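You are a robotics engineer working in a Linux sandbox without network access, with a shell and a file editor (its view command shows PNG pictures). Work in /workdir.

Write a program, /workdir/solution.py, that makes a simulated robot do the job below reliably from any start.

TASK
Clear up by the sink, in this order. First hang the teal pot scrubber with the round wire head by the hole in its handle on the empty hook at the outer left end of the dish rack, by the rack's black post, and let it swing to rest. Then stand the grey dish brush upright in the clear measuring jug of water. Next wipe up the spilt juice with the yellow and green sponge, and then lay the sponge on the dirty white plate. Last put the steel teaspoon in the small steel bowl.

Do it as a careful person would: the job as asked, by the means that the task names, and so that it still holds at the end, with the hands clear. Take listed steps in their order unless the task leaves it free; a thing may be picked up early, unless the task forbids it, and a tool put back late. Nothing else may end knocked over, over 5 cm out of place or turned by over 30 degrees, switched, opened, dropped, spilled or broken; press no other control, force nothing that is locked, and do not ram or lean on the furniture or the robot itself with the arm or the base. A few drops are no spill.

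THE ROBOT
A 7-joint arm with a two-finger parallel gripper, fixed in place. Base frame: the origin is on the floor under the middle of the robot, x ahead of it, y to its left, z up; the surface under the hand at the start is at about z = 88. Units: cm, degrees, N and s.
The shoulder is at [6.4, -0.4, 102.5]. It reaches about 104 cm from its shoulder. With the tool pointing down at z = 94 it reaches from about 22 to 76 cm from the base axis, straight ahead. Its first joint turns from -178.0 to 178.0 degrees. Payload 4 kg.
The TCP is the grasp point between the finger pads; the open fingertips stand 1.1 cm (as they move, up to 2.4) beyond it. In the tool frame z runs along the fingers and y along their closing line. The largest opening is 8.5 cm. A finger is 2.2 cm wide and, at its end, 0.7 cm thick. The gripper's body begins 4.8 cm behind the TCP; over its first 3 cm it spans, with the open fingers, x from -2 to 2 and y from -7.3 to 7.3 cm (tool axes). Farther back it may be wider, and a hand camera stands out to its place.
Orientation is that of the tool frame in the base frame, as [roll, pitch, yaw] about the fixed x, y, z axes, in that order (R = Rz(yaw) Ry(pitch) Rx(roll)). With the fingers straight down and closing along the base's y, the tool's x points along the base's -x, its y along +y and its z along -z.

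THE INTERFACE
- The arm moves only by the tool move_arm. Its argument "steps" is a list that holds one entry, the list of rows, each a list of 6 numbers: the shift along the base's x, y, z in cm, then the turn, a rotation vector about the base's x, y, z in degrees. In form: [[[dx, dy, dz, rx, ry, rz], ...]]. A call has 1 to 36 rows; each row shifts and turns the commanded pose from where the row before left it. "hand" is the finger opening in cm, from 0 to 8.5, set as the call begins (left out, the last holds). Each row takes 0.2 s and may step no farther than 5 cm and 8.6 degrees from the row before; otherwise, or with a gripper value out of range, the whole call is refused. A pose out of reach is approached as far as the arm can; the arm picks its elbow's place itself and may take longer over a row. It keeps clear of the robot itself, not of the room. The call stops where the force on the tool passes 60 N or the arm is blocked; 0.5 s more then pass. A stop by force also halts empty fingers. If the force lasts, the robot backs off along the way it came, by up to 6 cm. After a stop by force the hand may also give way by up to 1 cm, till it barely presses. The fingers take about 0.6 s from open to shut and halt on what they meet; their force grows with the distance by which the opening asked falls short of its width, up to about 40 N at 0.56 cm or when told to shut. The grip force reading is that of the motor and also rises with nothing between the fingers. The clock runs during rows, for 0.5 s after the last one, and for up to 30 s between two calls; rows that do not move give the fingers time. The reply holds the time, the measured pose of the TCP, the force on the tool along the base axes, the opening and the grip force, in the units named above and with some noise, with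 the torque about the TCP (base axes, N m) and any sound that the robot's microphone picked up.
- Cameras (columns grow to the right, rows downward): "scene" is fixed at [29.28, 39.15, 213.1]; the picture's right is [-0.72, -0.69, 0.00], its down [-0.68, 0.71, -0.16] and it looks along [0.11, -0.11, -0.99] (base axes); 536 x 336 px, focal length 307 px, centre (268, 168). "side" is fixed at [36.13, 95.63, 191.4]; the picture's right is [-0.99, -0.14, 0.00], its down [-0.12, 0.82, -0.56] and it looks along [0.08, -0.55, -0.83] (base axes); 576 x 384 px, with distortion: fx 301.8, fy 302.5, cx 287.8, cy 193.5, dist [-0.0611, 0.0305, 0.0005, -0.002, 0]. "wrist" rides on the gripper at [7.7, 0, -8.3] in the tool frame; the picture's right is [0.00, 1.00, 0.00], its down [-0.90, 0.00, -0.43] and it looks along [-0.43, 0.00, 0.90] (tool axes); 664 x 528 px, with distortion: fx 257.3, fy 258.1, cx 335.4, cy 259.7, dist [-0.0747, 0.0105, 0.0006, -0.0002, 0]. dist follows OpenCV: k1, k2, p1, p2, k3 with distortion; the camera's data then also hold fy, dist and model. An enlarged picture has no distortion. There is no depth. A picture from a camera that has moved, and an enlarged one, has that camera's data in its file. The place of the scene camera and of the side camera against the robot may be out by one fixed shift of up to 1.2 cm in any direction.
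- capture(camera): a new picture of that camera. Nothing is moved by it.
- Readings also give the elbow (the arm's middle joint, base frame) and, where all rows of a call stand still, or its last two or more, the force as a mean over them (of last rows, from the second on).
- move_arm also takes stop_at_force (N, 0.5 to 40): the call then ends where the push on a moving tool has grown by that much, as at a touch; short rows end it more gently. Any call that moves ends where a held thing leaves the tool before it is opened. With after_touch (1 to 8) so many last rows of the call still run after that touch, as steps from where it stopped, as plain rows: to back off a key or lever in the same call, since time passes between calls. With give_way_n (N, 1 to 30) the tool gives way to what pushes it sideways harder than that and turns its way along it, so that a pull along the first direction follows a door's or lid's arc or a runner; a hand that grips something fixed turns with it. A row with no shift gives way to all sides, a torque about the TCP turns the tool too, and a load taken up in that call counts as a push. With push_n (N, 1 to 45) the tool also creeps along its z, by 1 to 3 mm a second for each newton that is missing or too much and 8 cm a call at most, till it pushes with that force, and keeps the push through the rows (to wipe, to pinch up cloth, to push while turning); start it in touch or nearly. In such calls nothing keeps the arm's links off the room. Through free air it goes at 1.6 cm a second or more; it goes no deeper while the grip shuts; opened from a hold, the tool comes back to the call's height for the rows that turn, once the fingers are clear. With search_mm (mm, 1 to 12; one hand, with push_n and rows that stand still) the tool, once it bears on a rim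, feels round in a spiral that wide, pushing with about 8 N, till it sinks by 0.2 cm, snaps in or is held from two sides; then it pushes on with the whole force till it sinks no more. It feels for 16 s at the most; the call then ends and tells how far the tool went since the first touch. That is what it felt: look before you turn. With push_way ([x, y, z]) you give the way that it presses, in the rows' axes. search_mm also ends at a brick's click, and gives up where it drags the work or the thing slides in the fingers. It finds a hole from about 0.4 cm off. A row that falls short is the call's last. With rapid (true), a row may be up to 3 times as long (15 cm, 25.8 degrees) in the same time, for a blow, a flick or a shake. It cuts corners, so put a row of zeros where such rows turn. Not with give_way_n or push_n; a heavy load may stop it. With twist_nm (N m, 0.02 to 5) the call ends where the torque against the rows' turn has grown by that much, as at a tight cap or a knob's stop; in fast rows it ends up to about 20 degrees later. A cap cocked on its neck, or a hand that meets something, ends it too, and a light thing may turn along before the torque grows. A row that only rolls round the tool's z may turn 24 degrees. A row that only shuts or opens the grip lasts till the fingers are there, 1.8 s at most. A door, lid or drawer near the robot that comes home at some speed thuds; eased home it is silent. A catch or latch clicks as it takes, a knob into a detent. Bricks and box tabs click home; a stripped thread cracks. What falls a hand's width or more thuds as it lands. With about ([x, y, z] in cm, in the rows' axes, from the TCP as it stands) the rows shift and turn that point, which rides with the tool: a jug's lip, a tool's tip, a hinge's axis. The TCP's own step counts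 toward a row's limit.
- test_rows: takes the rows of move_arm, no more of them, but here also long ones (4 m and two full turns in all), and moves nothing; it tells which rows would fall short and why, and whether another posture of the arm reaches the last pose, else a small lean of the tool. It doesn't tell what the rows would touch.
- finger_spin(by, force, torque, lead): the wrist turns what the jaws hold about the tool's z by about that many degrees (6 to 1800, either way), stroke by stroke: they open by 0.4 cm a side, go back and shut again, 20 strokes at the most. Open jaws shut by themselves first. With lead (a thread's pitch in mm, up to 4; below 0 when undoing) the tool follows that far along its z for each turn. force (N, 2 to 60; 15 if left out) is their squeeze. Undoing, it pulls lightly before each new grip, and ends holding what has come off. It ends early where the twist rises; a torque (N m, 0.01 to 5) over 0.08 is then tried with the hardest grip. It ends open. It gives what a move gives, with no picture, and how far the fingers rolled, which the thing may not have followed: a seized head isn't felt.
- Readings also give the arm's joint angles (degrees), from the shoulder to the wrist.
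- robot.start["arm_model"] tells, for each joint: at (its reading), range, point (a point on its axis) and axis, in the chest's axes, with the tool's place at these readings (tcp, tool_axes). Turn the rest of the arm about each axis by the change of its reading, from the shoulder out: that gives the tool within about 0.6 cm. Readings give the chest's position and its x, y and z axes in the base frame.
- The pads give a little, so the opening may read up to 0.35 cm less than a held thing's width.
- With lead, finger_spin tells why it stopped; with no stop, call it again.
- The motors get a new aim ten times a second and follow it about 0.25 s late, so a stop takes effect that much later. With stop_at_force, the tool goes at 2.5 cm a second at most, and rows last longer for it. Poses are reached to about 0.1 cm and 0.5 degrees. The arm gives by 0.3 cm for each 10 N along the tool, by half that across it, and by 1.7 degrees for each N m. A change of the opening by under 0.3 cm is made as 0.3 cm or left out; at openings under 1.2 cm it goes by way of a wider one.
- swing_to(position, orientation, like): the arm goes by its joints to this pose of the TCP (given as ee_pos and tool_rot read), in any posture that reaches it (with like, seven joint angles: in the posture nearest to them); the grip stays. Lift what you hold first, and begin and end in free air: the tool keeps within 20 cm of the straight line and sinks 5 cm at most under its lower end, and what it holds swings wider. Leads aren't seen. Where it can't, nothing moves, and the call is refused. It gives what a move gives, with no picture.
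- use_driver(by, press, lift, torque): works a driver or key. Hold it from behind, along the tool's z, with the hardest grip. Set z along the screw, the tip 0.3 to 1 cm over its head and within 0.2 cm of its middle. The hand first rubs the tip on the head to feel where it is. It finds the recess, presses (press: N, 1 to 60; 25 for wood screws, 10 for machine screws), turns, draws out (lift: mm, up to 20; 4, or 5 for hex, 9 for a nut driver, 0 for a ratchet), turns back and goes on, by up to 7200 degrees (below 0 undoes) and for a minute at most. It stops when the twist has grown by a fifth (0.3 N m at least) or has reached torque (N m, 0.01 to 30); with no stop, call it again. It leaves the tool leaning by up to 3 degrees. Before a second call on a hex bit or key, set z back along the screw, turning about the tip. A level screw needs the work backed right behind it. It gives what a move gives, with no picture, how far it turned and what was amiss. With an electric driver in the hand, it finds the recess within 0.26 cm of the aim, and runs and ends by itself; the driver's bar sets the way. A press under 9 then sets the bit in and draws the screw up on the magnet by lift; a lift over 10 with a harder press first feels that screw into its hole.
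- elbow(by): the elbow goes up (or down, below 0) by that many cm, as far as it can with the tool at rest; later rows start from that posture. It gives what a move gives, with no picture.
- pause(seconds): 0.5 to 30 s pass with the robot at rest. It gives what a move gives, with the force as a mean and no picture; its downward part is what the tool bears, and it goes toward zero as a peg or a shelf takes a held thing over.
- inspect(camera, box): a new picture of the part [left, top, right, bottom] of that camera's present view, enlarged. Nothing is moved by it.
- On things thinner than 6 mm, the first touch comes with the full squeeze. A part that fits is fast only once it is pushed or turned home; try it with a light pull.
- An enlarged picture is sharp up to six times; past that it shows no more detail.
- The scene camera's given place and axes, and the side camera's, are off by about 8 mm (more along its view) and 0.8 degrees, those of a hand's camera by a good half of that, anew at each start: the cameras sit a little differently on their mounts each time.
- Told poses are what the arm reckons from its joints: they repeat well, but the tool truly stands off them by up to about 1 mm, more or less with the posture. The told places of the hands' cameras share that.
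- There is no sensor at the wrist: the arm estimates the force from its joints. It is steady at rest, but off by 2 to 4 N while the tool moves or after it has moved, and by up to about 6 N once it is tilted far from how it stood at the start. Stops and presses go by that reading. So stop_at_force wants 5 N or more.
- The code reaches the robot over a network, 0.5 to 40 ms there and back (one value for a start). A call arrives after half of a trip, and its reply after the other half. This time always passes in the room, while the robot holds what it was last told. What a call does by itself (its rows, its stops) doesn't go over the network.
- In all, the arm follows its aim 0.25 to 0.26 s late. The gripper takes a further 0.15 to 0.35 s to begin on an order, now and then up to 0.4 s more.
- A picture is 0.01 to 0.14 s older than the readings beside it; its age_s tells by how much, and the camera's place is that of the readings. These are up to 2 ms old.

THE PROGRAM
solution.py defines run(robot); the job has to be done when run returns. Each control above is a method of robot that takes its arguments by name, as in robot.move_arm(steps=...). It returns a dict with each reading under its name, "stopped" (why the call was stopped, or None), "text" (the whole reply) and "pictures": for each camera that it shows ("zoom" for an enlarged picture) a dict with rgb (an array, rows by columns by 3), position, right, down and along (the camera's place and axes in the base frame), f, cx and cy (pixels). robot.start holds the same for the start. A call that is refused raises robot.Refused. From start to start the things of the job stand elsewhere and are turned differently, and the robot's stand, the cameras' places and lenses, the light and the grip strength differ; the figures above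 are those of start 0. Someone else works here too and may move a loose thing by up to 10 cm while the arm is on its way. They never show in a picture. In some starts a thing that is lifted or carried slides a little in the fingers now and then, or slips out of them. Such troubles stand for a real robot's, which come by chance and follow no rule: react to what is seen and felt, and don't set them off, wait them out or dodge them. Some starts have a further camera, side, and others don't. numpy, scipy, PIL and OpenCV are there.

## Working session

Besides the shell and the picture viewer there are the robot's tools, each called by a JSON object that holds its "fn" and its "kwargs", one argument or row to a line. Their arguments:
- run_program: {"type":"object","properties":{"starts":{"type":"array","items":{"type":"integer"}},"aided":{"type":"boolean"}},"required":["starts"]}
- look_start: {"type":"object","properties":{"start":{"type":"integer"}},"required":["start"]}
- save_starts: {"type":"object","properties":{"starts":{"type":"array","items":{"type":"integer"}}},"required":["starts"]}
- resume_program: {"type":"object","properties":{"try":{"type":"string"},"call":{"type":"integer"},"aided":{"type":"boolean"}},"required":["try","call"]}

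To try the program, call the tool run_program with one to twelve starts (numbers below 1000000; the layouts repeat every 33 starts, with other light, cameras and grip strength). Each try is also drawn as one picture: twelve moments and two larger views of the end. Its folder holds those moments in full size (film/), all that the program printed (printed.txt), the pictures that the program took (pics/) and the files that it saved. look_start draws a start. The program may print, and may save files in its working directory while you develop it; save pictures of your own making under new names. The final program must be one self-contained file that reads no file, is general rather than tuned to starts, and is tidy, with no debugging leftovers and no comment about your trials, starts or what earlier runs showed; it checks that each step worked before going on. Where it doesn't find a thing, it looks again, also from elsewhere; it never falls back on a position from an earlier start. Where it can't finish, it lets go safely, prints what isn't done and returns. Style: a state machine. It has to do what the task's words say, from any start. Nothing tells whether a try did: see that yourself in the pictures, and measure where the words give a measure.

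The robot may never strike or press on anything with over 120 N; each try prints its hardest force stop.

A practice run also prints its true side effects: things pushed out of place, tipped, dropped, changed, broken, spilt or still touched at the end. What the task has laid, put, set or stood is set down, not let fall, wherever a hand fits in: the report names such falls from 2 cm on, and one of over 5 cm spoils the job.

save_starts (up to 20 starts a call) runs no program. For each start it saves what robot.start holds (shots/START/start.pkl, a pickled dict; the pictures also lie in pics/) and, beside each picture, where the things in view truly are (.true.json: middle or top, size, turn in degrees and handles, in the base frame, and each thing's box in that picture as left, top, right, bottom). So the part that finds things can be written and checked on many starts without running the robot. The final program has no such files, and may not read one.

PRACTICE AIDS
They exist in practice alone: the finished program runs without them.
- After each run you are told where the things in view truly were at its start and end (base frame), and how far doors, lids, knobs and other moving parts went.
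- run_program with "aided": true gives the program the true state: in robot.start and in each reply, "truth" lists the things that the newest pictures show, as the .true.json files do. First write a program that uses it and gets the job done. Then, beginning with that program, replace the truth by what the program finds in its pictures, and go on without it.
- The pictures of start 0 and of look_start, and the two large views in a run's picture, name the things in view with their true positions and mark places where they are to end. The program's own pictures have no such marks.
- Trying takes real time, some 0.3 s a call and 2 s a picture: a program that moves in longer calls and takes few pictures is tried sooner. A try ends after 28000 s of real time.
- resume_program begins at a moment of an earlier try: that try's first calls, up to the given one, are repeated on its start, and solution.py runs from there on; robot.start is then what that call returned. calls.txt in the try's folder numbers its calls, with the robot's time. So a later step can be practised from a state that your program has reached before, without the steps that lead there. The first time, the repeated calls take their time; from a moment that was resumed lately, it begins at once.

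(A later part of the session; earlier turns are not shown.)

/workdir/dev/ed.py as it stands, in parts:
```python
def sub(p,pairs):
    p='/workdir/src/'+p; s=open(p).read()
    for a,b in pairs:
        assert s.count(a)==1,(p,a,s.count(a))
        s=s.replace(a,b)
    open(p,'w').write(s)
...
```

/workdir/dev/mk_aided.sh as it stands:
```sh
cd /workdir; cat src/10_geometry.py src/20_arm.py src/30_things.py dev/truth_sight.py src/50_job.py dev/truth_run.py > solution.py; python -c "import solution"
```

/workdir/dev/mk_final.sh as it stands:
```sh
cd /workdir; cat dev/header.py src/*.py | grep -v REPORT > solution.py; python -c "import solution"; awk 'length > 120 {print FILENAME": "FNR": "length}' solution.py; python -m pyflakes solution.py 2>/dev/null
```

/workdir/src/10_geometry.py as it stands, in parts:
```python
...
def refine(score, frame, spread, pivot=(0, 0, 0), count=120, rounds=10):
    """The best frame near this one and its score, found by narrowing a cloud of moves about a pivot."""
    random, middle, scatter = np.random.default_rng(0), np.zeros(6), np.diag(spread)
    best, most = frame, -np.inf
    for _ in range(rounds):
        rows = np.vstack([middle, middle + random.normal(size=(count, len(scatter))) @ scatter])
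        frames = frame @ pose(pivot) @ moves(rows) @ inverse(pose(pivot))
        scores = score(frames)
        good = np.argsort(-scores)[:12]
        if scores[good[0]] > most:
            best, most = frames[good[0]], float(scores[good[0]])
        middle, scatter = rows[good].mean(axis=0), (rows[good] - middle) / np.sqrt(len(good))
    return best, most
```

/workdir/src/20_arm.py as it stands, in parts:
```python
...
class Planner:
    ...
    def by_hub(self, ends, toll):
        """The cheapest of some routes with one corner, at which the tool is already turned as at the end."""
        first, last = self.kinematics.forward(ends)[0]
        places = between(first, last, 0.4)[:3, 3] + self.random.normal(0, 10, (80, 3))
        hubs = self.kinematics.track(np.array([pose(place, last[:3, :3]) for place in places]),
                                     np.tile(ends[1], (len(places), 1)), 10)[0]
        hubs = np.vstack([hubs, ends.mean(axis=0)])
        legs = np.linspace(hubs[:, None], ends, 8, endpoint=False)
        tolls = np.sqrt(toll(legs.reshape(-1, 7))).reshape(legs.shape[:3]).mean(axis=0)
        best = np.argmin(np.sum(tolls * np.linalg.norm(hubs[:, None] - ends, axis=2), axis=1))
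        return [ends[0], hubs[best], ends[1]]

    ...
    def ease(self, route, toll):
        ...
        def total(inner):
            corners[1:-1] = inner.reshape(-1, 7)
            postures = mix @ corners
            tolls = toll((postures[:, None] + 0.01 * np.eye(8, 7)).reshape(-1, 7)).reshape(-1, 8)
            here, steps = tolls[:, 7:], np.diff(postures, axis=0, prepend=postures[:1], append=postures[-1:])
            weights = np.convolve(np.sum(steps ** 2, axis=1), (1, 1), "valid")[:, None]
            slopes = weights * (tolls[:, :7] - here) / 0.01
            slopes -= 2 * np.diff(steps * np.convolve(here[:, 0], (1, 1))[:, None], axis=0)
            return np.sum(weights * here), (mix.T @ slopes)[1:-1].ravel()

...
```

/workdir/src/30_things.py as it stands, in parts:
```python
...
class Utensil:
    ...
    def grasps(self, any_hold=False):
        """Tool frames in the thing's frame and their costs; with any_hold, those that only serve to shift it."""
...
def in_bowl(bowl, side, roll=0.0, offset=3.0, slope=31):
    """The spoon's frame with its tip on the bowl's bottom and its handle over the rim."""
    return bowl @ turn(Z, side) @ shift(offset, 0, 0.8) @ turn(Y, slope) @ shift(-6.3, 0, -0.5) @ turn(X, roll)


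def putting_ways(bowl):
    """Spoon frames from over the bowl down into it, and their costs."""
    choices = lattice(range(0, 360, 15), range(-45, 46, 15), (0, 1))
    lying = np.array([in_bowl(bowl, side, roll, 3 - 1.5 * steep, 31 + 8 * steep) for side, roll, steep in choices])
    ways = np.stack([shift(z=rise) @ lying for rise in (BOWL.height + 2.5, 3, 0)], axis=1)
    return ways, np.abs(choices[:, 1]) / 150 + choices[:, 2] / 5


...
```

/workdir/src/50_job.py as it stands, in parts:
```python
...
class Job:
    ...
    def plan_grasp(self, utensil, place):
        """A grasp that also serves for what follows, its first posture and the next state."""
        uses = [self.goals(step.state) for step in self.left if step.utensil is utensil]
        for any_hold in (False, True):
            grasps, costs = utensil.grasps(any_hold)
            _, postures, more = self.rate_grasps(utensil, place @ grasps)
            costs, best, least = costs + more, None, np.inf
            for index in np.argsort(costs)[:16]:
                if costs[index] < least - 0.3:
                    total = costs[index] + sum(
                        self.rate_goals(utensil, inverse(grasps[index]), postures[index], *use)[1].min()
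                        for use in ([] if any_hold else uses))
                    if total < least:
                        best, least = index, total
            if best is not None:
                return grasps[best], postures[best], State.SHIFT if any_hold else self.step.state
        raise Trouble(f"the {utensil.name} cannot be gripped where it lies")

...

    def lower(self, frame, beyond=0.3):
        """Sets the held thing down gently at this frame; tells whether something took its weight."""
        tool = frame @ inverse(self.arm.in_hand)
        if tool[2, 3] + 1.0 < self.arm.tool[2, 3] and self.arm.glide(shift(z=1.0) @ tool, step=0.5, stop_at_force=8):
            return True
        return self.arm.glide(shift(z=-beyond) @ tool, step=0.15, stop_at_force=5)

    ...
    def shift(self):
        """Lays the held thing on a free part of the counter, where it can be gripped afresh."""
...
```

```bash
cd /workdir/dev && cp -r ../src ../dev/src_before_rename && python - <<'EOF'
from ed import sub
sub('10_geometry.py', [
 ("    best, most = frame, -np.inf", "    found, most = frame, -np.inf"),
 ("            best, most = frames[good[0]], float(scores[good[0]])", "            found, most = frames[good[0]], float(scores[good[0]])"),
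 ("    return best, most", "    return found, most")])
sub('20_arm.py', [
 ("        best = np.argmin(np.sum(tolls", "        cheapest = np.argmin(np.sum(tolls"),
 ("hubs[best]", "hubs[cheapest]"),
 ("            slopes = weights *", "            rises = weights *"),
 ("            slopes -= 2", "            rises -= 2"),
 ("(mix.T @ slopes)", "(mix.T @ rises)")])
sub('30_things.py', [
 ("    lying = np.array([in_bowl(", "    rests = np.array([in_bowl("),
 ("shift(z=rise) @ lying for", "shift(z=rise) @ rests for")])
sub('50_job.py', [
 ("costs, best, least = costs + more, None, np.inf", "costs, chosen, least = costs + more, None, np.inf"),
 ("best, least = index, total", "chosen, least = index, total"),
 ("            if best is not None:\n                return grasps[best], postures[best],", "            if chosen is not None:\n                return grasps[chosen], postures[chosen],"),
 ("def lower(self, frame, beyond=0.3):", "def lower(self, frame, deeper=0.3):"),
 ("shift(z=-beyond)", "shift(z=-deeper)")])
EOF
grep -n "REPORT" ../src/*.py | grep -n "best\|beyond" ; sh mk_final.sh; python lint.py | grep -v "unused method Job"; diff -r src_before_rename ../src | grep '^[<>]'; cp ../solution.py final_v3.py; md5sum ../solution.py
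```

```text
unused top: []
unused attrs []
['                print(f"{state.name.lower()}: {trouble}")', '            print(f"not done: {step.words}")']
<     best, most = frame, -np.inf
>     found, most = frame, -np.inf
<             best, most = frames[good[0]], float(scores[good[0]])
>             found, most = frames[good[0]], float(scores[good[0]])
<     return best, most
>     return found, most
<         best = np.argmin(np.sum(tolls * np.linalg.norm(hubs[:, None] - ends, axis=2), axis=1))
<         return [ends[0], hubs[best], ends[1]]
>         cheapest = np.argmin(np.sum(tolls * np.linalg.norm(hubs[:, None] - ends, axis=2), axis=1))
>         return [ends[0], hubs[cheapest], ends[1]]
<             slopes = weights * (tolls[:, :7] - here) / 0.01
<             slopes -= 2 * np.diff(steps * np.convolve(here[:, 0], (1, 1))[:, None], axis=0)
<             return np.sum(weights * here), (mix.T @ slopes)[1:-1].ravel()
>             rises = weights * (tolls[:, :7] - here) / 0.01
>             rises -= 2 * np.diff(steps * np.convolve(here[:, 0], (1, 1))[:, None], axis=0)
>             return np.sum(weights * here), (mix.T @ rises)[1:-1].ravel()
<     lying = np.array([in_bowl(bowl, side, roll, 3 - 1.5 * steep, 31 + 8 * steep) for side, roll, steep in choices])
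<     ways = np.stack([shift(z=rise) @ lying for rise in (BOWL.height + 2.5, 3, 0)], axis=1)
>     rests = np.array([in_bowl(bowl, side, roll, 3 - 1.5 * steep, 31 + 8 * steep) for side, roll, steep in choices])
>     ways = np.stack([shift(z=rise) @ rests for rise in (BOWL.height + 2.5, 3, 0)], axis=1)
<             costs, best, least = costs + more, None, np.inf
>             costs, chosen, least = costs + more, None, np.inf
<                         best, least = index, total
<             if best is not None:
<                 return grasps[best], postures[best], State.SHIFT if any_hold else self.step.state
>                         chosen, least = index, total
>             if chosen is not None:
>                 return grasps[chosen], postures[chosen], State.SHIFT if any_hold else self.step.state
<     def lower(self, frame, beyond=0.3):
>     def lower(self, frame, deeper=0.3):
<         return self.arm.glide(shift(z=-beyond) @ tool, step=0.15, stop_at_force=5)
>         return self.arm.glide(shift(z=-deeper) @ tool, step=0.15, stop_at_force=5)
5c34f0f963cb260abab64ce2cb49d752  ../solution.py
```

{"fn": "run_program", "kwargs": {
  "starts": [148,149,150,151,152,153,154,155,156,157,158,159],
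  "aided": false
}}

```text
start 148: the program ran to its end; ended at 71 s after 37 calls; force stops 0; side effects: scrubber is still touched; sponge was laid on the spill, not wiped over it; picture: runs/048_start148/film.png
truly, at the start (base frame, cm): pot scrubber middle [36.5, 17.9, 89.4], turned 0.0 degrees; can opener hook top [86.0, 8.0, 116.7], turned -90.0 degrees; dish brush middle [62.5, 47.2, 90.0], turned 1.0 degrees; sponge middle [55.0, 39.5, 89.6]; lunch plate middle [33.4, 63.5, 89.0], turned -154.0 degrees; teaspoon middle [27.1, 29.8, 88.7], turned -103.0 degrees; steel bowl middle [81.5, -5.0, 90.7], turned -90.0 degrees
truly, at the end (base frame, cm): pot scrubber middle [36.5, 23.1, 112.3], turned 0.0 degrees; can opener hook top [86.0, 8.0, 116.7], turned -90.0 degrees; dish brush middle [62.5, 47.2, 90.0], turned 1.0 degrees; sponge middle [55.0, 39.5, 89.6]; lunch plate middle [33.4, 63.5, 89.0], turned -154.0 degrees; teaspoon middle [27.1, 29.8, 88.7], turned -103.0 degrees; steel bowl middle [81.5, -5.0, 90.7], turned -90.0 degrees; measuring jug middle [51.7, -1.0, 95.2], turned -51.0 degrees; plastic beaker middle [64.5, 29.6, 97.7], turned -90.0 degrees; plastic beaker middle [64.5, 29.6, 94.3], turned -90.0 degrees; salt spoon middle [72.1, 20.7, 97.6], turned -115.0 degrees; salt jar lid middle [72.1, 20.7, 98.3], turned -90.0 degrees; sugar jar lid middle [71.7, 27.7, 98.1], turned -90.0 degrees; salt jar middle [72.1, 20.7, 93.2], turned -90.0 degrees; cutlery drawer middle [46.7, 30.0, 75.2], slid to 0.0 (shut 0.0, open 42.0); sugar jar middle [71.7, 27.7, 93.2], turned -90.0 degrees
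truly, parts that move: cutlery drawer slides from 0 (shut) to 420 (open) mm: 0 at the start, 0 to 0 on the way, 0 at the end; utensil drawer slides from 0 (shut) to 420 (open) mm: 0 at the start, 0 to 0 on the way, 0 at the end
shift: there is no free place for the pot scrubber
shift: there is no free place for the pot scrubber
shift: there is no free place for the pot scrubber
shift: there is no free place for the pot scrubber
shift: there is no free place for the pot scrubber
shift: there is no free place for the pot scrubber
shift: there is no free place for the pot scrubber
give_up: there is no free place for the pot scrubber
not done: hang the pot scrubber on the hook
not done: stand the dish brush in the jug
not done: wipe up the juice
not done: lay the sponge on the plate
not done: put the teaspoon in the bowl

start 149: the program ran to its end; ended at 352 s after 208 calls; force stops 0; side effects: none; picture: runs/048_start149/film.png
truly, at the start (base frame, cm): pot scrubber middle [36.5, 17.9, 89.4], turned 0.0 degrees; can opener hook top [86.0, 8.0, 116.7], turned -90.0 degrees; dish brush middle [62.5, 47.2, 90.0], turned 1.0 degrees; sponge middle [55.0, 39.5, 89.6]; lunch plate middle [48.2, 64.5, 89.0], turned -3.0 degrees; teaspoon middle [30.0, 37.6, 88.7], turned -128.0 degrees; steel bowl middle [81.5, -5.0, 90.7], turned -90.0 degrees; measuring jug middle [55.8, -2.0, 95.2], turned -5.0 degrees; rice bowl middle [79.6, -1.9, 128.1], turned -66.0 degrees; patterned bowl middle [79.6, -5.9, 127.3], turned 94.0 degrees
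truly, at the end (base frame, cm): pot scrubber middle [85.7, 8.0, 105.3], turned 85.0 degrees; can opener hook top [86.0, 8.0, 116.7], turned -90.0 degrees; dish brush middle [53.3, 1.0, 99.1], turned -72.0 degrees; sponge middle [48.7, 64.8, 90.2]; lunch plate middle [48.2, 64.5, 89.0], turned -3.0 degrees; teaspoon middle [82.7, -8.6, 92.1], turned 111.0 degrees; steel bowl middle [81.5, -5.0, 90.7], turned -90.0 degrees; measuring jug middle [55.8, -2.0, 95.2], turned -5.0 degrees; patterned bowl middle [79.6, -5.9, 127.3], turned 94.0 degrees; marbled dish middle [80.3, -11.8, 128.6], turned 96.0 degrees; rice bowl middle [79.6, -1.9, 128.1], turned -66.0 degrees; tap spout middle [79.2, -29.5, 114.0], turned to 0.0 degrees (shut 0.0, open 35.0)
truly, parts that move: tap spout turns from 0 (shut) to 35 (open) degrees: 0 at the start, 0 to 0 on the way, 0 at the end; cutlery drawer slides from 0 (shut) to 420 (open) mm: 0 at the start, 0 to 0 on the way, 0 at the end; utensil drawer slides from 0 (shut) to 420 (open) mm: 0 at the start, 0 to 0 on the way, 0 at the end; tea drawer slides from 0 (shut) to 420 (open) mm: 0 at the start, 0 to 0 on the way, 0 at the end; kettle switch turns from 0 (shut) to 14 (open) degrees: 0 at the start, 0 to 0 on the way, 0 at the end; spray bottle trigger turns from 0 (shut) to 20 (open) degrees: -0 at the start, -0 to -0 on the way, -0 at the end; tap lever turns from 0 (shut) to 48 (open) degrees: 0 at the start, 0 to 0 on the way, 0 at the end
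pick: the teaspoon is no longer where it was

start 150: the program ran to its end; ended at 322 s after 187 calls; force stops 0; side effects: none; picture: runs/048_start150/film.png
truly, at the start (base frame, cm): pot scrubber middle [36.5, 17.9, 89.4], turned 0.0 degrees; can opener hook top [86.0, 8.0, 116.7], turned -90.0 degrees; dish brush middle [62.5, 47.2, 90.0], turned 1.0 degrees; sponge middle [55.0, 39.5, 89.6]; lunch plate middle [45.0, 67.3, 89.0], turned -92.0 degrees; teaspoon middle [29.3, 35.4, 88.7], turned 15.0 degrees; steel bowl middle [81.5, -5.0, 90.7], turned -90.0 degrees; measuring jug middle [52.7, 14.3, 95.2], turned 147.0 degrees; plastic beaker middle [64.5, 29.6, 97.7], turned -90.0 degrees; salt spoon middle [72.1, 20.7, 97.6], turned -115.0 degrees; plastic beaker middle [64.5, 29.6, 94.3], turned -90.0 degrees; salt jar lid middle [72.1, 20.7, 98.3], turned -90.0 degrees; sugar jar lid middle [71.7, 27.7, 98.1], turned -90.0 degrees; salt jar middle [72.1, 20.7, 93.2], turned -90.0 degrees; sugar jar middle [71.7, 27.7, 93.2], turned -90.0 degrees
truly, at the end (base frame, cm): pot scrubber middle [85.8, 7.9, 105.3], turned 89.0 degrees; can opener hook top [86.0, 8.0, 116.7], turned -90.0 degrees; dish brush middle [53.1, 15.7, 99.8], turned -65.0 degrees; sponge middle [45.1, 67.3, 90.2]; lunch plate middle [45.0, 67.3, 89.0], turned -92.0 degrees; teaspoon middle [80.2, -2.1, 91.9], turned -111.0 degrees; steel bowl middle [80.1, -4.9, 90.7], turned -90.0 degrees; patterned bowl middle [79.6, -5.9, 127.3], turned 94.0 degrees; rice bowl middle [79.6, -1.9, 128.1], turned -66.0 degrees; marbled dish middle [80.3, -11.8, 128.6], turned 96.0 degrees; measuring jug middle [52.7, 14.3, 95.2], turned 147.0 degrees; ribbed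 glass middle [84.4, -20.0, 130.3], turned -90.0 degrees; tap spout middle [79.2, -29.5, 114.0], turned to 0.0 degrees (shut 0.0, open 35.0)
truly, parts that move: tap spout turns from 0 (shut) to 35 (open) degrees: 0 at the start, 0 to 0 on the way, 0 at the end; cutlery drawer slides from 0 (shut) to 420 (open) mm: 0 at the start, 0 to 0 on the way, 0 at the end; utensil drawer slides from 0 (shut) to 420 (open) mm: 0 at the start, 0 to 0 on the way, 0 at the end; tea drawer slides from 0 (shut) to 420 (open) mm: 0 at the start, 0 to 0 on the way, 0 at the end; kettle switch turns from 0 (shut) to 14 (open) degrees: 0 at the start, 0 to 0 on the way, 0 at the end; spray bottle trigger turns from 0 (shut) to 20 (open) degrees: -0 at the start, -0 to -0 on the way, -0 at the end
pick: the pot scrubber is no longer where it was

start 151: the program ran to its end; ended at 332 s after 211 calls; force stops 0; side effects: none; picture: runs/048_start151/film.png
truly, at the start (base frame, cm): pot scrubber middle [36.5, 17.9, 89.4], turned 0.0 degrees; can opener hook top [86.0, 8.0, 116.7], turned -90.0 degrees; dish brush middle [63.5, 59.1, 90.0], turned 88.0 degrees; sponge middle [52.3, 44.9, 89.6]; lunch plate middle [40.9, 65.1, 89.0], turned -109.0 degrees; teaspoon middle [26.2, 28.8, 88.7], turned -85.0 degrees; steel bowl middle [81.5, -5.0, 90.7], turned -90.0 degrees
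truly, at the end (base frame, cm): pot scrubber middle [85.7, 8.1, 105.3], turned 86.0 degrees; can opener hook top [86.0, 8.0, 116.7], turned -90.0 degrees; dish brush middle [50.2, 11.0, 99.1], turned -63.0 degrees; sponge middle [41.3, 65.2, 90.2]; lunch plate middle [40.9, 65.1, 89.0], turned -109.0 degrees; teaspoon middle [81.2, -2.9, 91.7], turned -104.0 degrees; steel bowl middle [80.3, -4.8, 90.7], turned -87.0 degrees; measuring jug middle [53.2, 8.5, 95.2], turned 7.0 degrees; patterned bowl middle [79.6, -5.9, 127.3], turned 94.0 degrees; rice bowl middle [79.6, -1.9, 128.1], turned -66.0 degrees; marbled dish middle [80.3, -11.8, 128.6], turned 96.0 degrees; ribbed glass middle [84.4, -20.0, 130.3], turned -90.0 degrees
truly, parts that move: cutlery drawer slides from 0 (shut) to 420 (open) mm: 0 at the start, 0 to 0 on the way, 0 at the end; utensil drawer slides from 0 (shut) to 420 (open) mm: 0 at the start, 0 to 0 on the way, 0 at the end; spray bottle trigger turns from 0 (shut) to 20 (open) degrees: -0 at the start, -0 to -0 on the way, -0 at the end; kettle switch turns from 0 (shut) to 14 (open) degrees: 0 at the start, 0 to 0 on the way, 0 at the end; tea drawer slides from 0 (shut) to 420 (open) mm: 0 at the start, 0 to 0 on the way, 0 at the end; kettle lid turns from 0 (shut) to 82 (open) degrees: -0 at the start, -0 to -0 on the way, -0 at the end; tap spout turns from 0 (shut) to 35 (open) degrees: 0 at the start, 0 to 0 on the way, 0 at the end

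start 152: the program ran to its end; ended at 292 s after 171 calls; force stops 0; side effects: none; picture: runs/048_start152/film.png
truly, at the start (base frame, cm): pot scrubber middle [22.9, -31.5, 89.4], turned -90.0 degrees; can opener hook top [13.0, -81.0, 116.7], turned 180.0 degrees; dish brush middle [52.2, -57.5, 90.0], turned -89.0 degrees; sponge middle [44.5, -50.0, 89.6]; lunch plate middle [72.8, -45.1, 89.0], turned -178.0 degrees; teaspoon middle [36.4, -22.1, 88.7], turned -175.0 degrees; steel bowl middle [0.0, -76.6, 90.7], turned 180.0 degrees; measuring jug middle [7.2, -52.7, 95.2], turned -111.0 degrees; patterned bowl middle [-0.9, -74.6, 127.3], turned 4.0 degrees; marbled dish middle [-6.9, -75.3, 128.6], turned 6.0 degrees; rice bowl middle [3.1, -74.6, 128.1], turned -156.0 degrees; tap spout middle [-24.5, -74.2, 114.0], turned to 0.0 degrees (shut 0.0, open 35.0); ribbed glass middle [-15.0, -79.4, 130.3], turned 180.0 degrees
truly, at the end (base frame, cm): pot scrubber middle [13.0, -80.7, 105.3], turned 1.0 degrees; can opener hook top [13.0, -81.0, 116.7], turned 180.0 degrees; dish brush middle [10.3, -51.8, 99.8], turned 166.0 degrees; sponge middle [72.8, -44.9, 90.2]; lunch plate middle [72.8, -45.1, 89.0], turned -178.0 degrees; teaspoon middle [-3.9, -77.3, 92.2], turned 16.0 degrees; steel bowl middle [0.0, -76.5, 90.7], turned 180.0 degrees; patterned bowl middle [-0.9, -74.6, 127.3], turned 4.0 degrees; rice bowl middle [3.1, -74.6, 128.1], turned -156.0 degrees; marbled dish middle [-6.9, -75.3, 128.6], turned 6.0 degrees; measuring jug middle [7.2, -52.7, 95.2], turned -111.0 degrees; ribbed glass middle [-15.0, -79.4, 130.3], turned 180.0 degrees
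truly, parts that move: tap spout turns from 0 (shut) to 35 (open) degrees: 0 at the start, 0 to 0 on the way, 0 at the end; cutlery drawer slides from 0 (shut) to 420 (open) mm: 0 at the start, 0 to 0 on the way, 0 at the end; utensil drawer slides from 0 (shut) to 420 (open) mm: 0 at the start, 0 to 0 on the way, 0 at the end; spray bottle trigger turns from 0 (shut) to 20 (open) degrees: -0 at the start, -0 to -0 on the way, -0 at the end; tea drawer slides from 0 (shut) to 420 (open) mm: 0 at the start, 0 to 0 on the way, 0 at the end; kettle switch turns from 0 (shut) to 14 (open) degrees: 0 at the start, 0 to 0 on the way, 0 at the end; tap lever turns from 0 (shut) to 48 (open) degrees: 0 at the start, 0 to 0 on the way, 0 at the end

start 153: the program ran to its end; ended at 404 s after 244 calls; force stops 0; side effects: none; picture: runs/048_start153/film.png
truly, at the start (base frame, cm): pot scrubber middle [36.5, 17.9, 89.4], turned 0.0 degrees; can opener hook top [86.0, 8.0, 116.7], turned -90.0 degrees; dish brush middle [57.4, 59.5, 90.0], turned -109.0 degrees; sponge middle [61.9, 40.4, 89.6]; lunch plate middle [34.5, 63.7, 89.0], turned -160.0 degrees; teaspoon middle [30.4, 38.2, 88.7], turned -82.0 degrees; steel bowl middle [81.6, -5.0, 90.7], turned -90.0 degrees; measuring jug middle [55.7, 13.7, 95.2], turned 39.0 degrees; patterned bowl middle [79.6, -5.9, 127.3], turned 94.0 degrees; rice bowl middle [79.6, -1.8, 128.1], turned -66.0 degrees; marbled dish middle [80.3, -11.8, 128.6], turned 96.0 degrees
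truly, at the end (base frame, cm): pot scrubber middle [85.8, 8.0, 105.3], turned 90.0 degrees; can opener hook top [86.0, 8.0, 116.7], turned -90.0 degrees; dish brush middle [54.2, 15.2, 99.8], turned -76.0 degrees; sponge middle [35.3, 63.6, 90.2]; lunch plate middle [34.5, 63.7, 89.0], turned -160.0 degrees; teaspoon middle [80.1, -3.7, 91.1], turned -116.0 degrees; steel bowl middle [79.8, -4.7, 90.7], turned -86.0 degrees; patterned bowl middle [79.6, -5.9, 127.3], turned 94.0 degrees; rice bowl middle [79.6, -1.8, 128.1], turned -66.0 degrees; marbled dish middle [80.3, -11.8, 128.6], turned 96.0 degrees; measuring jug middle [55.7, 13.7, 95.2], turned 39.0 degrees; ribbed glass middle [84.4, -20.0, 130.3], turned -90.0 degrees; tap spout middle [79.2, -29.5, 114.0], turned to 0.0 degrees (shut 0.0, open 35.0)
truly, parts that move: tap spout turns from 0 (shut) to 35 (open) degrees: 0 at the start, 0 to 0 on the way, 0 at the end; cutlery drawer slides from 0 (shut) to 420 (open) mm: 0 at the start, 0 to 0 on the way, 0 at the end; utensil drawer slides from 0 (shut) to 420 (open) mm: 0 at the start, 0 to 0 on the way, 0 at the end; spray bottle trigger turns from 0 (shut) to 20 (open) degrees: -0 at the start, -0 to -0 on the way, -0 at the end; kettle switch turns from 0 (shut) to 14 (open) degrees: 0 at the start, 0 to 0 on the way, 0 at the end; kettle lid turns from 0 (shut) to 82 (open) degrees: -0 at the start, -0 to -0 on the way, -0 at the end; tea drawer slides from 0 (shut) to 420 (open) mm: 0 at the start, 0 to 0 on the way, 0 at the end; left plate cupboard door turns from 0 (shut) to 90 (open) degrees: 0 at the start, 0 to 0 on the way, 0 at the end
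pick: the teaspoon is no longer where it was
pick: the teaspoon slipped out of the fingers

start 154: the program ran to its end; ended at 303 s after 181 calls; force stops 0; side effects: none; picture: runs/048_start154/film.png
truly, at the start (base frame, cm): pot scrubber middle [36.5, 17.9, 89.4], turned 0.0 degrees; can opener hook top [86.0, 8.0, 116.7], turned -90.0 degrees; dish brush middle [62.5, 47.2, 90.0], turned 1.0 degrees; sponge middle [55.0, 39.5, 89.6]; lunch plate middle [33.4, 59.5, 89.0], turned -90.0 degrees; teaspoon middle [29.8, 39.9, 88.7], turned 26.0 degrees; steel bowl middle [81.6, -5.0, 90.7], turned -90.0 degrees
truly, at the end (base frame, cm): pot scrubber middle [85.7, 8.0, 105.3], turned 83.0 degrees; can opener hook top [86.0, 8.0, 116.7], turned -90.0 degrees; dish brush middle [48.3, 1.6, 99.1], turned -50.0 degrees; sponge middle [33.5, 59.4, 90.2]; lunch plate middle [33.4, 59.5, 89.0], turned -90.0 degrees; teaspoon middle [81.2, -2.0, 91.9], turned -116.0 degrees; steel bowl middle [80.3, -4.6, 90.7], turned -87.0 degrees; measuring jug middle [51.8, 0.4, 95.2], turned 32.0 degrees; patterned bowl middle [79.6, -5.9, 127.3], turned 94.0 degrees; rice bowl middle [79.6, -1.8, 128.1], turned -66.0 degrees; marbled dish middle [80.3, -11.8, 128.6], turned 96.0 degrees; ribbed glass middle [84.4, -20.0, 130.3], turned -90.0 degrees; tap spout middle [79.2, -29.5, 114.0], turned to 0.0 degrees (shut 0.0, open 35.0)
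truly, parts that move: tap spout turns from 0 (shut) to 35 (open) degrees: 0 at the start, 0 to 0 on the way, 0 at the end; cutlery drawer slides from 0 (shut) to 420 (open) mm: 0 at the start, 0 to 0 on the way, 0 at the end; utensil drawer slides from 0 (shut) to 420 (open) mm: 0 at the start, 0 to 0 on the way, 0 at the end; tea drawer slides from 0 (shut) to 420 (open) mm: 0 at the start, 0 to 0 on the way, 0 at the end

start 155: the program ran to its end; ended at 302 s after 180 calls; force stops 0; side effects: none; picture: runs/048_start155/film.png
truly, at the start (base frame, cm): pot scrubber middle [36.5, 17.9, 89.4], turned 0.0 degrees; can opener hook top [86.0, 8.0, 116.7], turned -90.0 degrees; dish brush middle [62.5, 47.2, 90.0], turned 1.0 degrees; sponge middle [55.0, 39.5, 89.6]; lunch plate middle [56.4, 65.5, 89.0], turned -161.0 degrees; teaspoon middle [26.6, 48.6, 88.7], turned -77.0 degrees; steel bowl middle [81.5, -5.0, 90.7], turned -90.0 degrees
truly, at the end (base frame, cm): pot scrubber middle [85.7, 8.1, 105.3], turned 81.0 degrees; can opener hook top [86.0, 8.0, 116.7], turned -90.0 degrees; dish brush middle [60.5, 4.3, 99.1], turned -70.0 degrees; sponge middle [56.6, 65.5, 90.2]; lunch plate middle [56.4, 65.5, 89.0], turned -161.0 degrees; teaspoon middle [81.2, -1.5, 91.9], turned -105.0 degrees; steel bowl middle [80.1, -4.3, 90.7], turned -81.0 degrees; patterned bowl middle [79.6, -5.9, 127.3], turned 94.0 degrees; marbled dish middle [80.3, -11.8, 128.6], turned 96.0 degrees; measuring jug middle [60.2, 0.9, 95.2], turned -162.0 degrees; rice bowl middle [79.6, -1.9, 128.1], turned -66.0 degrees; tap spout middle [79.2, -29.5, 114.0], turned to 0.0 degrees (shut 0.0, open 35.0); ribbed glass middle [84.4, -20.0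, 130.3], turned -90.0 degrees
truly, parts that move: tap spout turns from 0 (shut) to 35 (open) degrees: 0 at the start, 0 to 0 on the way, 0 at the end; cutlery drawer slides from 0 (shut) to 420 (open) mm: 0 at the start, 0 to 0 on the way, 0 at the end; utensil drawer slides from 0 (shut) to 420 (open) mm: 0 at the start, 0 to 0 on the way, 0 at the end; spray bottle trigger turns from 0 (shut) to 20 (open) degrees: -0 at the start, -0 to -0 on the way, -0 at the end; kettle switch turns from 0 (shut) to 14 (open) degrees: 0 at the start, 0 to 0 on the way, 0 at the end

start 156: the program ran to its end; ended at 314 s after 192 calls; force stops 0; side effects: none; picture: runs/048_start156/film.png
truly, at the start (base frame, cm): pot scrubber middle [36.5, 17.9, 89.4], turned 0.0 degrees; can opener hook top [86.0, 8.0, 116.7], turned -90.0 degrees; dish brush middle [66.1, 58.3, 90.0], turned 83.0 degrees; sponge middle [55.0, 39.5, 89.6]; lunch plate middle [42.4, 63.0, 89.0], turned -9.0 degrees; teaspoon middle [29.8, 40.9, 88.7], turned -38.0 degrees; steel bowl middle [81.5, -5.0, 90.7], turned -90.0 degrees
truly, at the end (base frame, cm): pot scrubber middle [85.7, 8.1, 105.3], turned 82.0 degrees; can opener hook top [86.0, 8.0, 116.7], turned -90.0 degrees; dish brush middle [61.4, 0.9, 99.2], turned -87.0 degrees; sponge middle [42.4, 63.4, 90.2]; lunch plate middle [42.4, 63.0, 89.0], turned -9.0 degrees; teaspoon middle [82.3, -7.2, 91.8], turned 100.0 degrees; steel bowl middle [81.5, -5.0, 90.7], turned -90.0 degrees; patterned bowl middle [79.6, -5.9, 127.3], turned 94.0 degrees; measuring jug middle [63.0, -2.8, 95.2], turned -30.0 degrees; rice bowl middle [79.6, -1.9, 128.1], turned -66.0 degrees; marbled dish middle [80.3, -11.8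, 128.6], turned 96.0 degrees; tap spout middle [79.2, -29.5, 114.0], turned to 0.0 degrees (shut 0.0, open 35.0)
truly, parts that move: tap spout turns from 0 (shut) to 35 (open) degrees: 0 at the start, 0 to 0 on the way, 0 at the end; cutlery drawer slides from 0 (shut) to 420 (open) mm: 0 at the start, 0 to 0 on the way, 0 at the end; utensil drawer slides from 0 (shut) to 420 (open) mm: 0 at the start, 0 to 0 on the way, 0 at the end; spray bottle trigger turns from 0 (shut) to 20 (open) degrees: -0 at the start, -0 to -0 on the way, -0 at the end; tea drawer slides from 0 (shut) to 420 (open) mm: 0 at the start, 0 to 0 on the way, 0 at the end; kettle switch turns from 0 (shut) to 14 (open) degrees: 0 at the start, 0 to 0 on the way, 0 at the end; tap lever turns from 0 (shut) to 48 (open) degrees: 0 at the start, 0 to 0 on the way, 0 at the end

start 157: the program ran to its end; ended at 294 s after 175 calls; force stops 0; side effects: none; picture: runs/048_start157/film.png
truly, at the start (base frame, cm): pot scrubber middle [31.5, -7.1, 89.4], turned 0.0 degrees; can opener hook top [81.0, -17.0, 116.7], turned -90.0 degrees; dish brush middle [57.5, 22.2, 90.0], turned 1.0 degrees; sponge middle [50.0, 14.5, 89.6]; lunch plate middle [28.6, 32.7, 89.0], turned -103.0 degrees; teaspoon middle [21.2, 7.4, 88.7], turned -95.0 degrees; steel bowl middle [76.5, -30.0, 90.7], turned -90.0 degrees; plastic beaker middle [59.5, 4.6, 97.7], turned -90.0 degrees; plastic beaker middle [59.5, 4.6, 94.3], turned -90.0 degrees; sugar jar lid middle [66.7, 2.7, 98.1], turned -90.0 degrees; salt spoon middle [67.1, -4.3, 97.6], turned -115.0 degrees; salt jar lid middle [67.1, -4.3, 98.3], turned -90.0 degrees
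truly, at the end (base frame, cm): pot scrubber middle [80.7, -17.0, 105.3], turned 90.0 degrees; can opener hook top [81.0, -17.0, 116.7], turned -90.0 degrees; dish brush middle [50.9, -23.5, 99.1], turned -22.0 degrees; sponge middle [28.9, 32.8, 90.2]; lunch plate middle [28.6, 32.7, 89.0], turned -103.0 degrees; teaspoon middle [76.8, -34.5, 92.0], turned 97.0 degrees; steel bowl middle [76.6, -31.1, 90.7], turned -95.0 degrees; rice bowl middle [74.6, -26.9, 128.1], turned -66.0 degrees; patterned bowl middle [74.6, -30.9, 127.3], turned 94.0 degrees; measuring jug middle [53.4, -25.9, 95.2], turned -105.0 degrees; marbled dish middle [75.3, -36.8, 128.6], turned 96.0 degrees
truly, parts that move: tap spout turns from 0 (shut) to 35 (open) degrees: 0 at the start, 0 to 0 on the way, 0 at the end; cutlery drawer slides from 0 (shut) to 420 (open) mm: 0 at the start, 0 to 0 on the way, 0 at the end; tea drawer slides from 0 (shut) to 420 (open) mm: 0 at the start, 0 to 0 on the way, 0 at the end; spray bottle trigger turns from 0 (shut) to 20 (open) degrees: -0 at the start, -0 to -0 on the way, -0 at the end; tap lever turns from 0 (shut) to 48 (open) degrees: 0 at the start, 0 to 0 on the way, 0 at the end

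start 158: the program ran to its end; ended at 2680 s after 2029 calls; force stops 0; side effects: sponge was laid on the spill, not wiped over it; picture: runs/048_start158/film.png
truly, at the start (base frame, cm): pot scrubber middle [22.9, -31.5, 89.4], turned -90.0 degrees; can opener hook top [13.0, -81.0, 116.7], turned 180.0 degrees; dish brush middle [68.7, -61.5, 90.0], turned -177.0 degrees; sponge middle [48.9, -57.3, 89.6]; lunch plate middle [69.1, -31.8, 89.0], turned 147.0 degrees; teaspoon middle [42.1, -23.1, 88.7], turned 15.0 degrees; steel bowl middle [0.0, -76.6, 90.7], turned -180.0 degrees; measuring jug middle [17.9, -50.8, 95.2], turned -174.0 degrees; plastic beaker middle [34.6, -59.5, 97.7], turned 180.0 degrees; plastic beaker middle [34.6, -59.5, 94.3], turned 180.0 degrees
truly, at the end (base frame, cm): pot scrubber middle [13.0, -80.8, 105.3], turned -4.0 degrees; can opener hook top [13.0, -81.0, 116.7], turned 180.0 degrees; dish brush middle [20.6, -52.9, 99.7], turned 116.0 degrees; sponge middle [52.7, -60.4, 91.3]; lunch plate middle [69.1, -31.8, 89.0], turned 147.0 degrees; teaspoon middle [42.1, -23.1, 88.7], turned 15.0 degrees; steel bowl middle [0.0, -76.6, 90.7], turned -180.0 degrees; patterned bowl middle [-0.9, -74.6, 127.3], turned 4.0 degrees; rice bowl middle [3.2, -74.6, 128.1], turned -156.0 degrees; marbled dish middle [-6.8, -75.3, 128.6], turned 6.0 degrees; ribbed glass middle [-15.0, -79.4, 130.3], turned -180.0 degrees; measuring jug middle [17.9, -50.7, 95.2], turned -174.0 degrees
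truly, parts that move: tap spout turns from 0 (shut) to 35 (open) degrees: 0 at the start, 0 to 0 on the way, 0 at the end; cutlery drawer slides from 0 (shut) to 420 (open) mm: 0 at the start, 0 to 0 on the way, 0 at the end; utensil drawer slides from 0 (shut) to 420 (open) mm: 0 at the start, 0 to 0 on the way, 0 at the end; spray bottle trigger turns from 0 (shut) to 20 (open) degrees: -0 at the start, -0 to -0 on the way, -0 at the end; kettle switch turns from 0 (shut) to 14 (open) degrees: 0 at the start, 0 to 0 on the way, 0 at the end; tea drawer slides from 0 (shut) to 420 (open) mm: 0 at the start, 0 to 0 on the way, 0 at the end; kettle lid turns from 0 (shut) to 82 (open) degrees: -0 at the start, -0 to -0 on the way, -0 at the end; tap lever turns from 0 (shut) to 48 (open) degrees: 0 at the start, 0 to 0 on the way, 0 at the end
shift: the dish brush slipped out of the fingers
check: still to do: stand the dish brush in the jug
shift: the dish brush has slid in the fingers
pick: the dish brush does not stay in one place
pick: the sponge is nowhere to be seen
pick: the sponge is nowhere to be seen
pick: the sponge is nowhere to be seen
pick: the sponge is nowhere to be seen
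pick: the sponge is nowhere to be seen
pick: the sponge is nowhere to be seen
pick: the sponge is nowhere to be seen
pick: the sponge is nowhere to be seen
pick: the sponge is nowhere to be seen
pick: the sponge is nowhere to be seen
pick: the sponge is nowhere to be seen
pick: the sponge is nowhere to be seen
pick: the sponge is nowhere to be seen
pick: the sponge is nowhere to be seen
not done: wipe up the juice
not done: lay the sponge on the plate
not done: put the teaspoon in the bowl

start 159: the program ran to its end; ended at 282 s after 169 calls; force stops 0; side effects: none; picture: runs/048_start159/film.png
truly, at the start (base frame, cm): pot scrubber middle [36.5, 12.9, 89.4], turned 0.0 degrees; can opener hook top [86.0, 3.0, 116.7], turned -90.0 degrees; dish brush middle [62.5, 42.2, 90.0], turned 1.0 degrees; sponge middle [57.9, 57.2, 89.6]; lunch plate middle [34.8, 52.9, 89.0], turned 86.0 degrees; teaspoon middle [29.8, 38.9, 88.7], turned 180.0 degrees; steel bowl middle [81.5, -10.0, 90.7], turned -90.0 degrees
truly, at the end (base frame, cm): pot scrubber middle [85.8, 3.0, 105.3], turned 88.0 degrees; can opener hook top [86.0, 3.0, 116.7], turned -90.0 degrees; dish brush middle [56.3, 9.7, 99.7], turned -94.0 degrees; sponge middle [34.8, 53.0, 90.2]; lunch plate middle [34.8, 52.9, 89.0], turned 86.0 degrees; teaspoon middle [78.7, -12.3, 91.9], turned 65.0 degrees; steel bowl middle [80.4, -9.6, 90.7], turned -92.0 degrees; patterned bowl middle [79.6, -10.9, 127.3], turned 94.0 degrees; rice bowl middle [79.6, -6.9, 128.1], turned -66.0 degrees; measuring jug middle [55.9, 8.6, 95.2], turned 92.0 degrees; marbled dish middle [80.3, -16.8, 128.6], turned 96.0 degrees
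truly, parts that move: cutlery drawer slides from 0 (shut) to 420 (open) mm: 0 at the start, 0 to 0 on the way, 0 at the end; utensil drawer slides from 0 (shut) to 420 (open) mm: 0 at the start, 0 to 0 on the way, 0 at the end; spray bottle trigger turns from 0 (shut) to 20 (open) degrees: -0 at the start, -0 to -0 on the way, -0 at the end; kettle switch turns from 0 (shut) to 14 (open) degrees: 0 at the start, 0 to 0 on the way, 0 at the end; tea drawer slides from 0 (shut) to 420 (open) mm: 0 at the start, 0 to 0 on the way, 0 at the end; tap spout turns from 0 (shut) to 35 (open) degrees: 0 at the start, 0 to 0 on the way, 0 at the end; tap lever turns from 0 (shut) to 48 (open) degrees: 0 at the start, 0 to 0 on the way, 0 at the end
```

View /workdir/runs/048_start148/film.png

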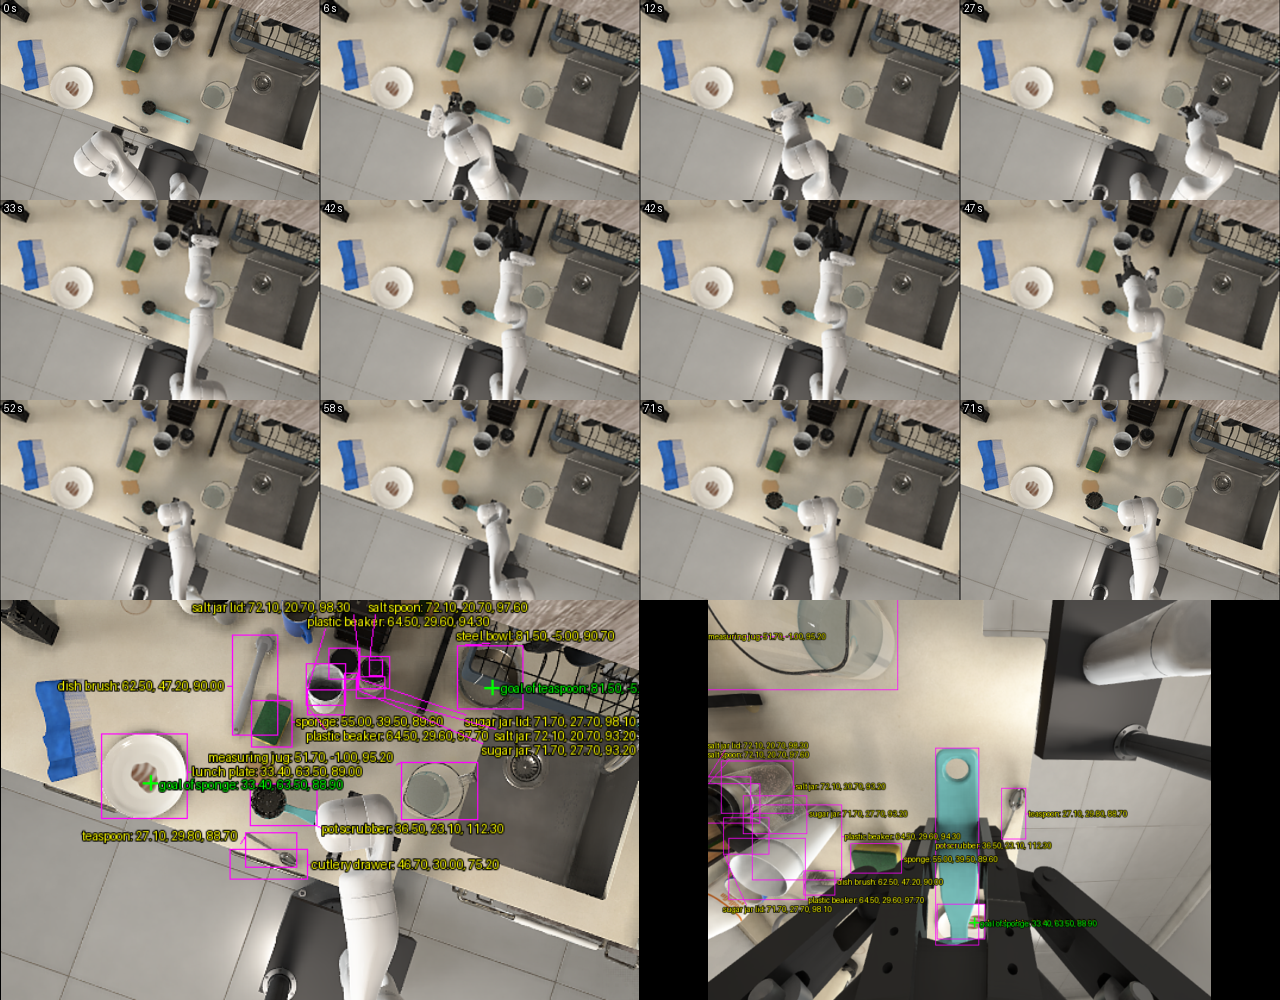

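```bash
cd /workdir/runs; cat 048_start148/calls.txt | cut -c1-220; ls 048_start148/pics | head -60; ls 048_start148; cat ../dev/v.py; cat ../dev/mk_dev.sh; cat ../dev/fake.py
```

```text
1 1.4 s move_arm
2 4.5 s swing_to
3 6.4 s swing_to
4 8.3 s swing_to
5 10.4 s swing_to
6 10.5 s capture
7 11.9 s swing_to
8 13.3 s swing_to
9 13.3 s capture
10 15.5 s swing_to
11 15.5 s capture
12 26.8 s move_arm
13 29.1 s swing_to
14 31.2 s swing_to
15 33.3 s swing_to
16 35.4 s swing_to
17 35.4 s inspect
18 36.4 s move_arm
19 36.5 s inspect
20 37.6 s move_arm
21 37.6 s inspect
22 41.9 s swing_to
23 44.4 s swing_to
24 46.9 s swing_to
25 49.4 s swing_to
26 50.6 s swing_to
27 52.3 s move_arm
28 52.4 s capture
29 53.7 s move_arm
30 56.1 s move_arm
31 58.4 s move_arm
32 58.5 s capture
33 60.2 s move_arm
34 61.2 s pause
35 62.8 s move_arm
36 62.8 s capture
37 70.8 s move_arm
000_scene.json
000_scene.png
000_side.json
000_side.png
000_wrist.json
000_wrist.png
007_wrist.json
007_wrist.png
011_wrist.json
011_wrist.png
013_wrist.json
013_wrist.png
021_zoom.json
021_zoom.png
023_zoom.json
023_zoom.png
025_zoom.json
025_zoom.png
035_wrist.json
035_wrist.png
040_wrist.json
040_wrist.png
044_wrist.json
044_wrist.png
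calls.txt
film
film.png
pics
printed.txt
solution.py
# v.py scale cols run:call[-call] ...   pictures by the number of the robot call
from ds import *
ims=[]
def bycall(run):
    L=entries(run); C=[int(x.split()[0]) for x in open(f'runs/{run}/calls.txt') if x.split()[-1] in('capture','inspect')]
    for l,c in zip(L,C): l['n']=c
    return L
if __name__=='__main__':
  for a in sys.argv[3:]:
    r,c=a.split(':'); run=r if '_' in r else sorted(glob.glob(f'runs/*_start{r}'))[-1][5:]; c=[int(x) for x in c.split('-')]
    for l in bycall(run):
        if c[0]<=l['n']<=c[-1]:
            im=cv2.imread(l['file']); im=cv2.resize(im,None,fx=float(sys.argv[1]),fy=float(sys.argv[1]),interpolation=cv2.INTER_AREA)
            ims.append(label(im,f"{run[9:]}:{l['n']} {'<'.join(x for x in l['stack'][:3] if x not in('g','held'))}"))
  grid(ims,int(sys.argv[2]))
# mk_dev.sh [run call [experiment.py]]
cd /workdir; (cat src/*.py; [ -n "$1" ] && echo "RESUME = ('$1', $2)"; [ -n "$3" ] && cat dev/$3; cat dev/trace_run.py) > solution.py; python -c "import solution"
# kinematic stand-in for the robot: checks planning and the state machine offline.  fake.py mode starts...
import sys,pickle,time,glob,io,contextlib,os; sys.path[:0]=['/workdir','/workdir/dev']
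from room import things,frame as roomframe
from ds import *
class World:
    class Refused(Exception): pass
    def __init__(s,n,mode,seed):
        s.start=pickle.load(open(f'/workdir/shots/{n}/start.pkl','rb')); s.k=Kinematics(s.start); s.g=g=np.random.default_rng([n,seed]); s.mode=mode
        s.q=np.radians(s.start['joint angles']); s.w=8.5; s.clock=0; T=things(n); s.calls=0; s.rack=true_frame(T,'rack'); s.out=[]
        s.P={t:true_frame(T,t.name) for t in THINGS.values()}
        if s.P[JUG] is None: s.P[JUG]=s.rack@shift(g.uniform(-19,-7),g.uniform(-5,5))@turn(Z,g.uniform(0,360))
        s.P[BEAKER]=s.rack@shift(-5.5,22.4); r=s.rack
        s.clutter=Several([box(r,(-1.5,6),(10,24),(COUNTER,103.5)),box(r,(8.5,25),(13,26),(COUNTER,108.5)),Block(r@shift(9.5,33.3),(0,0),6,COUNTER,97.5),Block(r@shift(7.5,50.3),(0,0),6,COUNTER,101.5),Block(r@shift(7.2,61.8),(0,0),5,COUNTER,97.5)])
        s.held=None; s.slip=None
        for t in THINGS.values():
            if t.name.split()[-1] in mode: s.P[t]=s.free(t,s.P[t],10,30)
    def on_counter(s,pts):
        x,y,_=np.moveaxis(carry(inverse(s.rack),pts),-1,0); return (x>-43)&(y>-8)&(x<20)&(y<75)
    def free(s,t,F,reach,yaw):
        for _ in range(500):
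            a=s.g.uniform(0,6.3); m=LOOKS[t][0].middle*(1,1,0); G=shift(*(reach*s.g.uniform(.1,1)**.5*np.array([np.cos(a),np.sin(a)])))@F@pose(m)@turn(Z,s.g.uniform(-yaw,yaw))@pose(-m)
            B=t.balls_in(G) if isinstance(t,Utensil) else np.insert(carry(G,circle(t.radius,1,16)),3,.5,axis=1)
            obs=[u.obstacle(f) for u,f in s.P.items() if u is not t]+[s.clutter,*furniture(s.rack).values()]
            if s.on_counter(B[:,:3]).all() and all((o.gap(B[:,:3])-B[:,3]).min()>0 for o in obs): return G
            reach+=0.02
        return F
    tool=property(lambda s:s.k.forward(s.q[None])[0][0])
    def rd(s,stopped=None):
        F=s.tool; s.calls+=1
        if s.held and s.slip is not None and s.calls>s.slip:
            t=s.held; G=F@s.in_hand; s.P[t]=s.free(t,shift(*G[:2,3],COUNTER)@turn(Z,heading(G[:3,0])),4,40); s.held=None; s.w=0; s.out.append('slip'); s.slip=None
        return {'ee_pos':F[:3,3],'tool_rot':Rotation.from_matrix(F[:3,:3]).as_euler('xyz',degrees=True),'joint angles':np.degrees(s.q),'grip_width':s.w,'finger_force':30,'stopped':stopped,'clock':s.clock}
    def pause(s,seconds): s.clock+=seconds; return s.rd()
    def move_arm(s,steps,hand=None,stop_at_force=None):
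        u=s.job.step.utensil if s.job.left else None
        if hand is not None:
            if u and hand==u.squeeze and not s.held:
                s.held=u; s.in_hand=inverse(s.tool)@s.P[u]; s.w=u.width if u.squeeze==0 else u.squeeze+.15
                s.slip=s.calls+s.g.integers(2,5) if 'slip' in s.mode and s.g.random()<.4 else None
            else:
                s.w=hand
                if s.held: s.P[s.held]=s.tool@s.in_hand; s.held=None
        F=s.tool
        for r in steps[0]:
            assert np.linalg.norm(r[:3])<=5 and np.linalg.norm(r[3:])<=8.6
            F=pose(F[:3,3]+r[:3],Rotation.from_rotvec(r[3:],degrees=True).as_matrix()@F[:3,:3]); q,ok=s.k.track(F[None],s.q[None]); s.q=q[0]; s.clock+=.2
            if not ok[0] and s.out[-1:]!=['short']: s.out.append('short')
        s.clock+=.5
        return s.rd('as much as was asked' if stop_at_force==5 else None)
    def swing_to(s,position,orientation,like):
        s.clock+=0.6+0.05*np.abs(np.array(like)-np.degrees(s.q)).max(); s.q=np.radians(like); return s.rd()
class Clutter(Clutter):
    def __init__(s,p,middle,rack): s.plan=Plan([],middle,70,1.); x,y,_=np.moveaxis(carry(inverse(rack),s.plan.points),-1,0); s.top=(x>-43)&(y>-8)
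    def forget(s,o): pass
    def gap(s,p): return W.clutter.gap(p)
    def bare(s,p):
        obs=[u.obstacle(f) for u,f in W.P0.items()]+[W.clutter]
        return np.all(W.on_counter(p)&(np.min([o.gap(p) for o in obs],axis=0)>1),axis=1)
class Sight:
    def __init__(s,robot,arm):
        sc=robot.start['pictures']['scene']; p,d=np.array(sc['position']),np.array(sc['along']); s.middle=p+d*(COUNTER-p[2])/d[2]
    def picture(s): return type('P',(),{})()
    def enlarged(s,*a): pass
    def rack(s,p): return W.rack
    def locate(s,t,p=None): return W.P[t]
    search=locate
    def gone(s,*a): return False
    def spill(s,p): return carry(W.rack@shift(-27,30.8),circle(4.2))
    def traces(s,p): return None
    def hook(s,p,g): return W.rack@HOOK_ON_RACK
    def hold(s,u,h): return h
    def hanging(s,h): return on_hook(h,1.3,-1.25,0)
    def resting(s,u,v,p): return W.P[u] if np.linalg.norm((W.P[u]-p)[:2,3])<12 else None
import vis; vis.Sight=Sight; vis.Clutter=Clutter
class Traced(Job):
    def rate_goals(s,u,h,near,*a):
        p,c=Job.rate_goals(s,u,h,near,*a)
        if s.arm.held and os.environ.get('V'): W.out.append('%s %.1f(%d)'%(s.step.state.name,c.min(),np.isfinite(c).sum()))
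        return p,c
    def shift(s): W.out.append('SHIFT '+s.step.utensil.name); return Job.shift(s)
def go(n,mode,seed=0):
    global W
    W=World(n,mode,seed); W.P0=dict(W.P); W.job=job=Traced(W); b=io.StringIO()
    with contextlib.redirect_stdout(b): job.run()
    L=[l for l in b.getvalue().splitlines() if 'slipped' not in l]; L=[l for i,l in enumerate(L) if l not in L[:i] and not(l.startswith('not done') and L[i-1].startswith('not done'))]
    o=[x for x in W.out if x!='slip']
    if os.environ.get('T'): o.append('clock %.0f calls %d'%(W.clock,W.calls))
    if L or o: print(n,seed,' '.join(o[:8]),'|','; '.join(L),flush=True)
    return W
if __name__=='__main__':
    mode,seed=sys.argv[1],int(sys.argv[2])
    for n in eval(sys.argv[3]): go(n,mode,seed)
```

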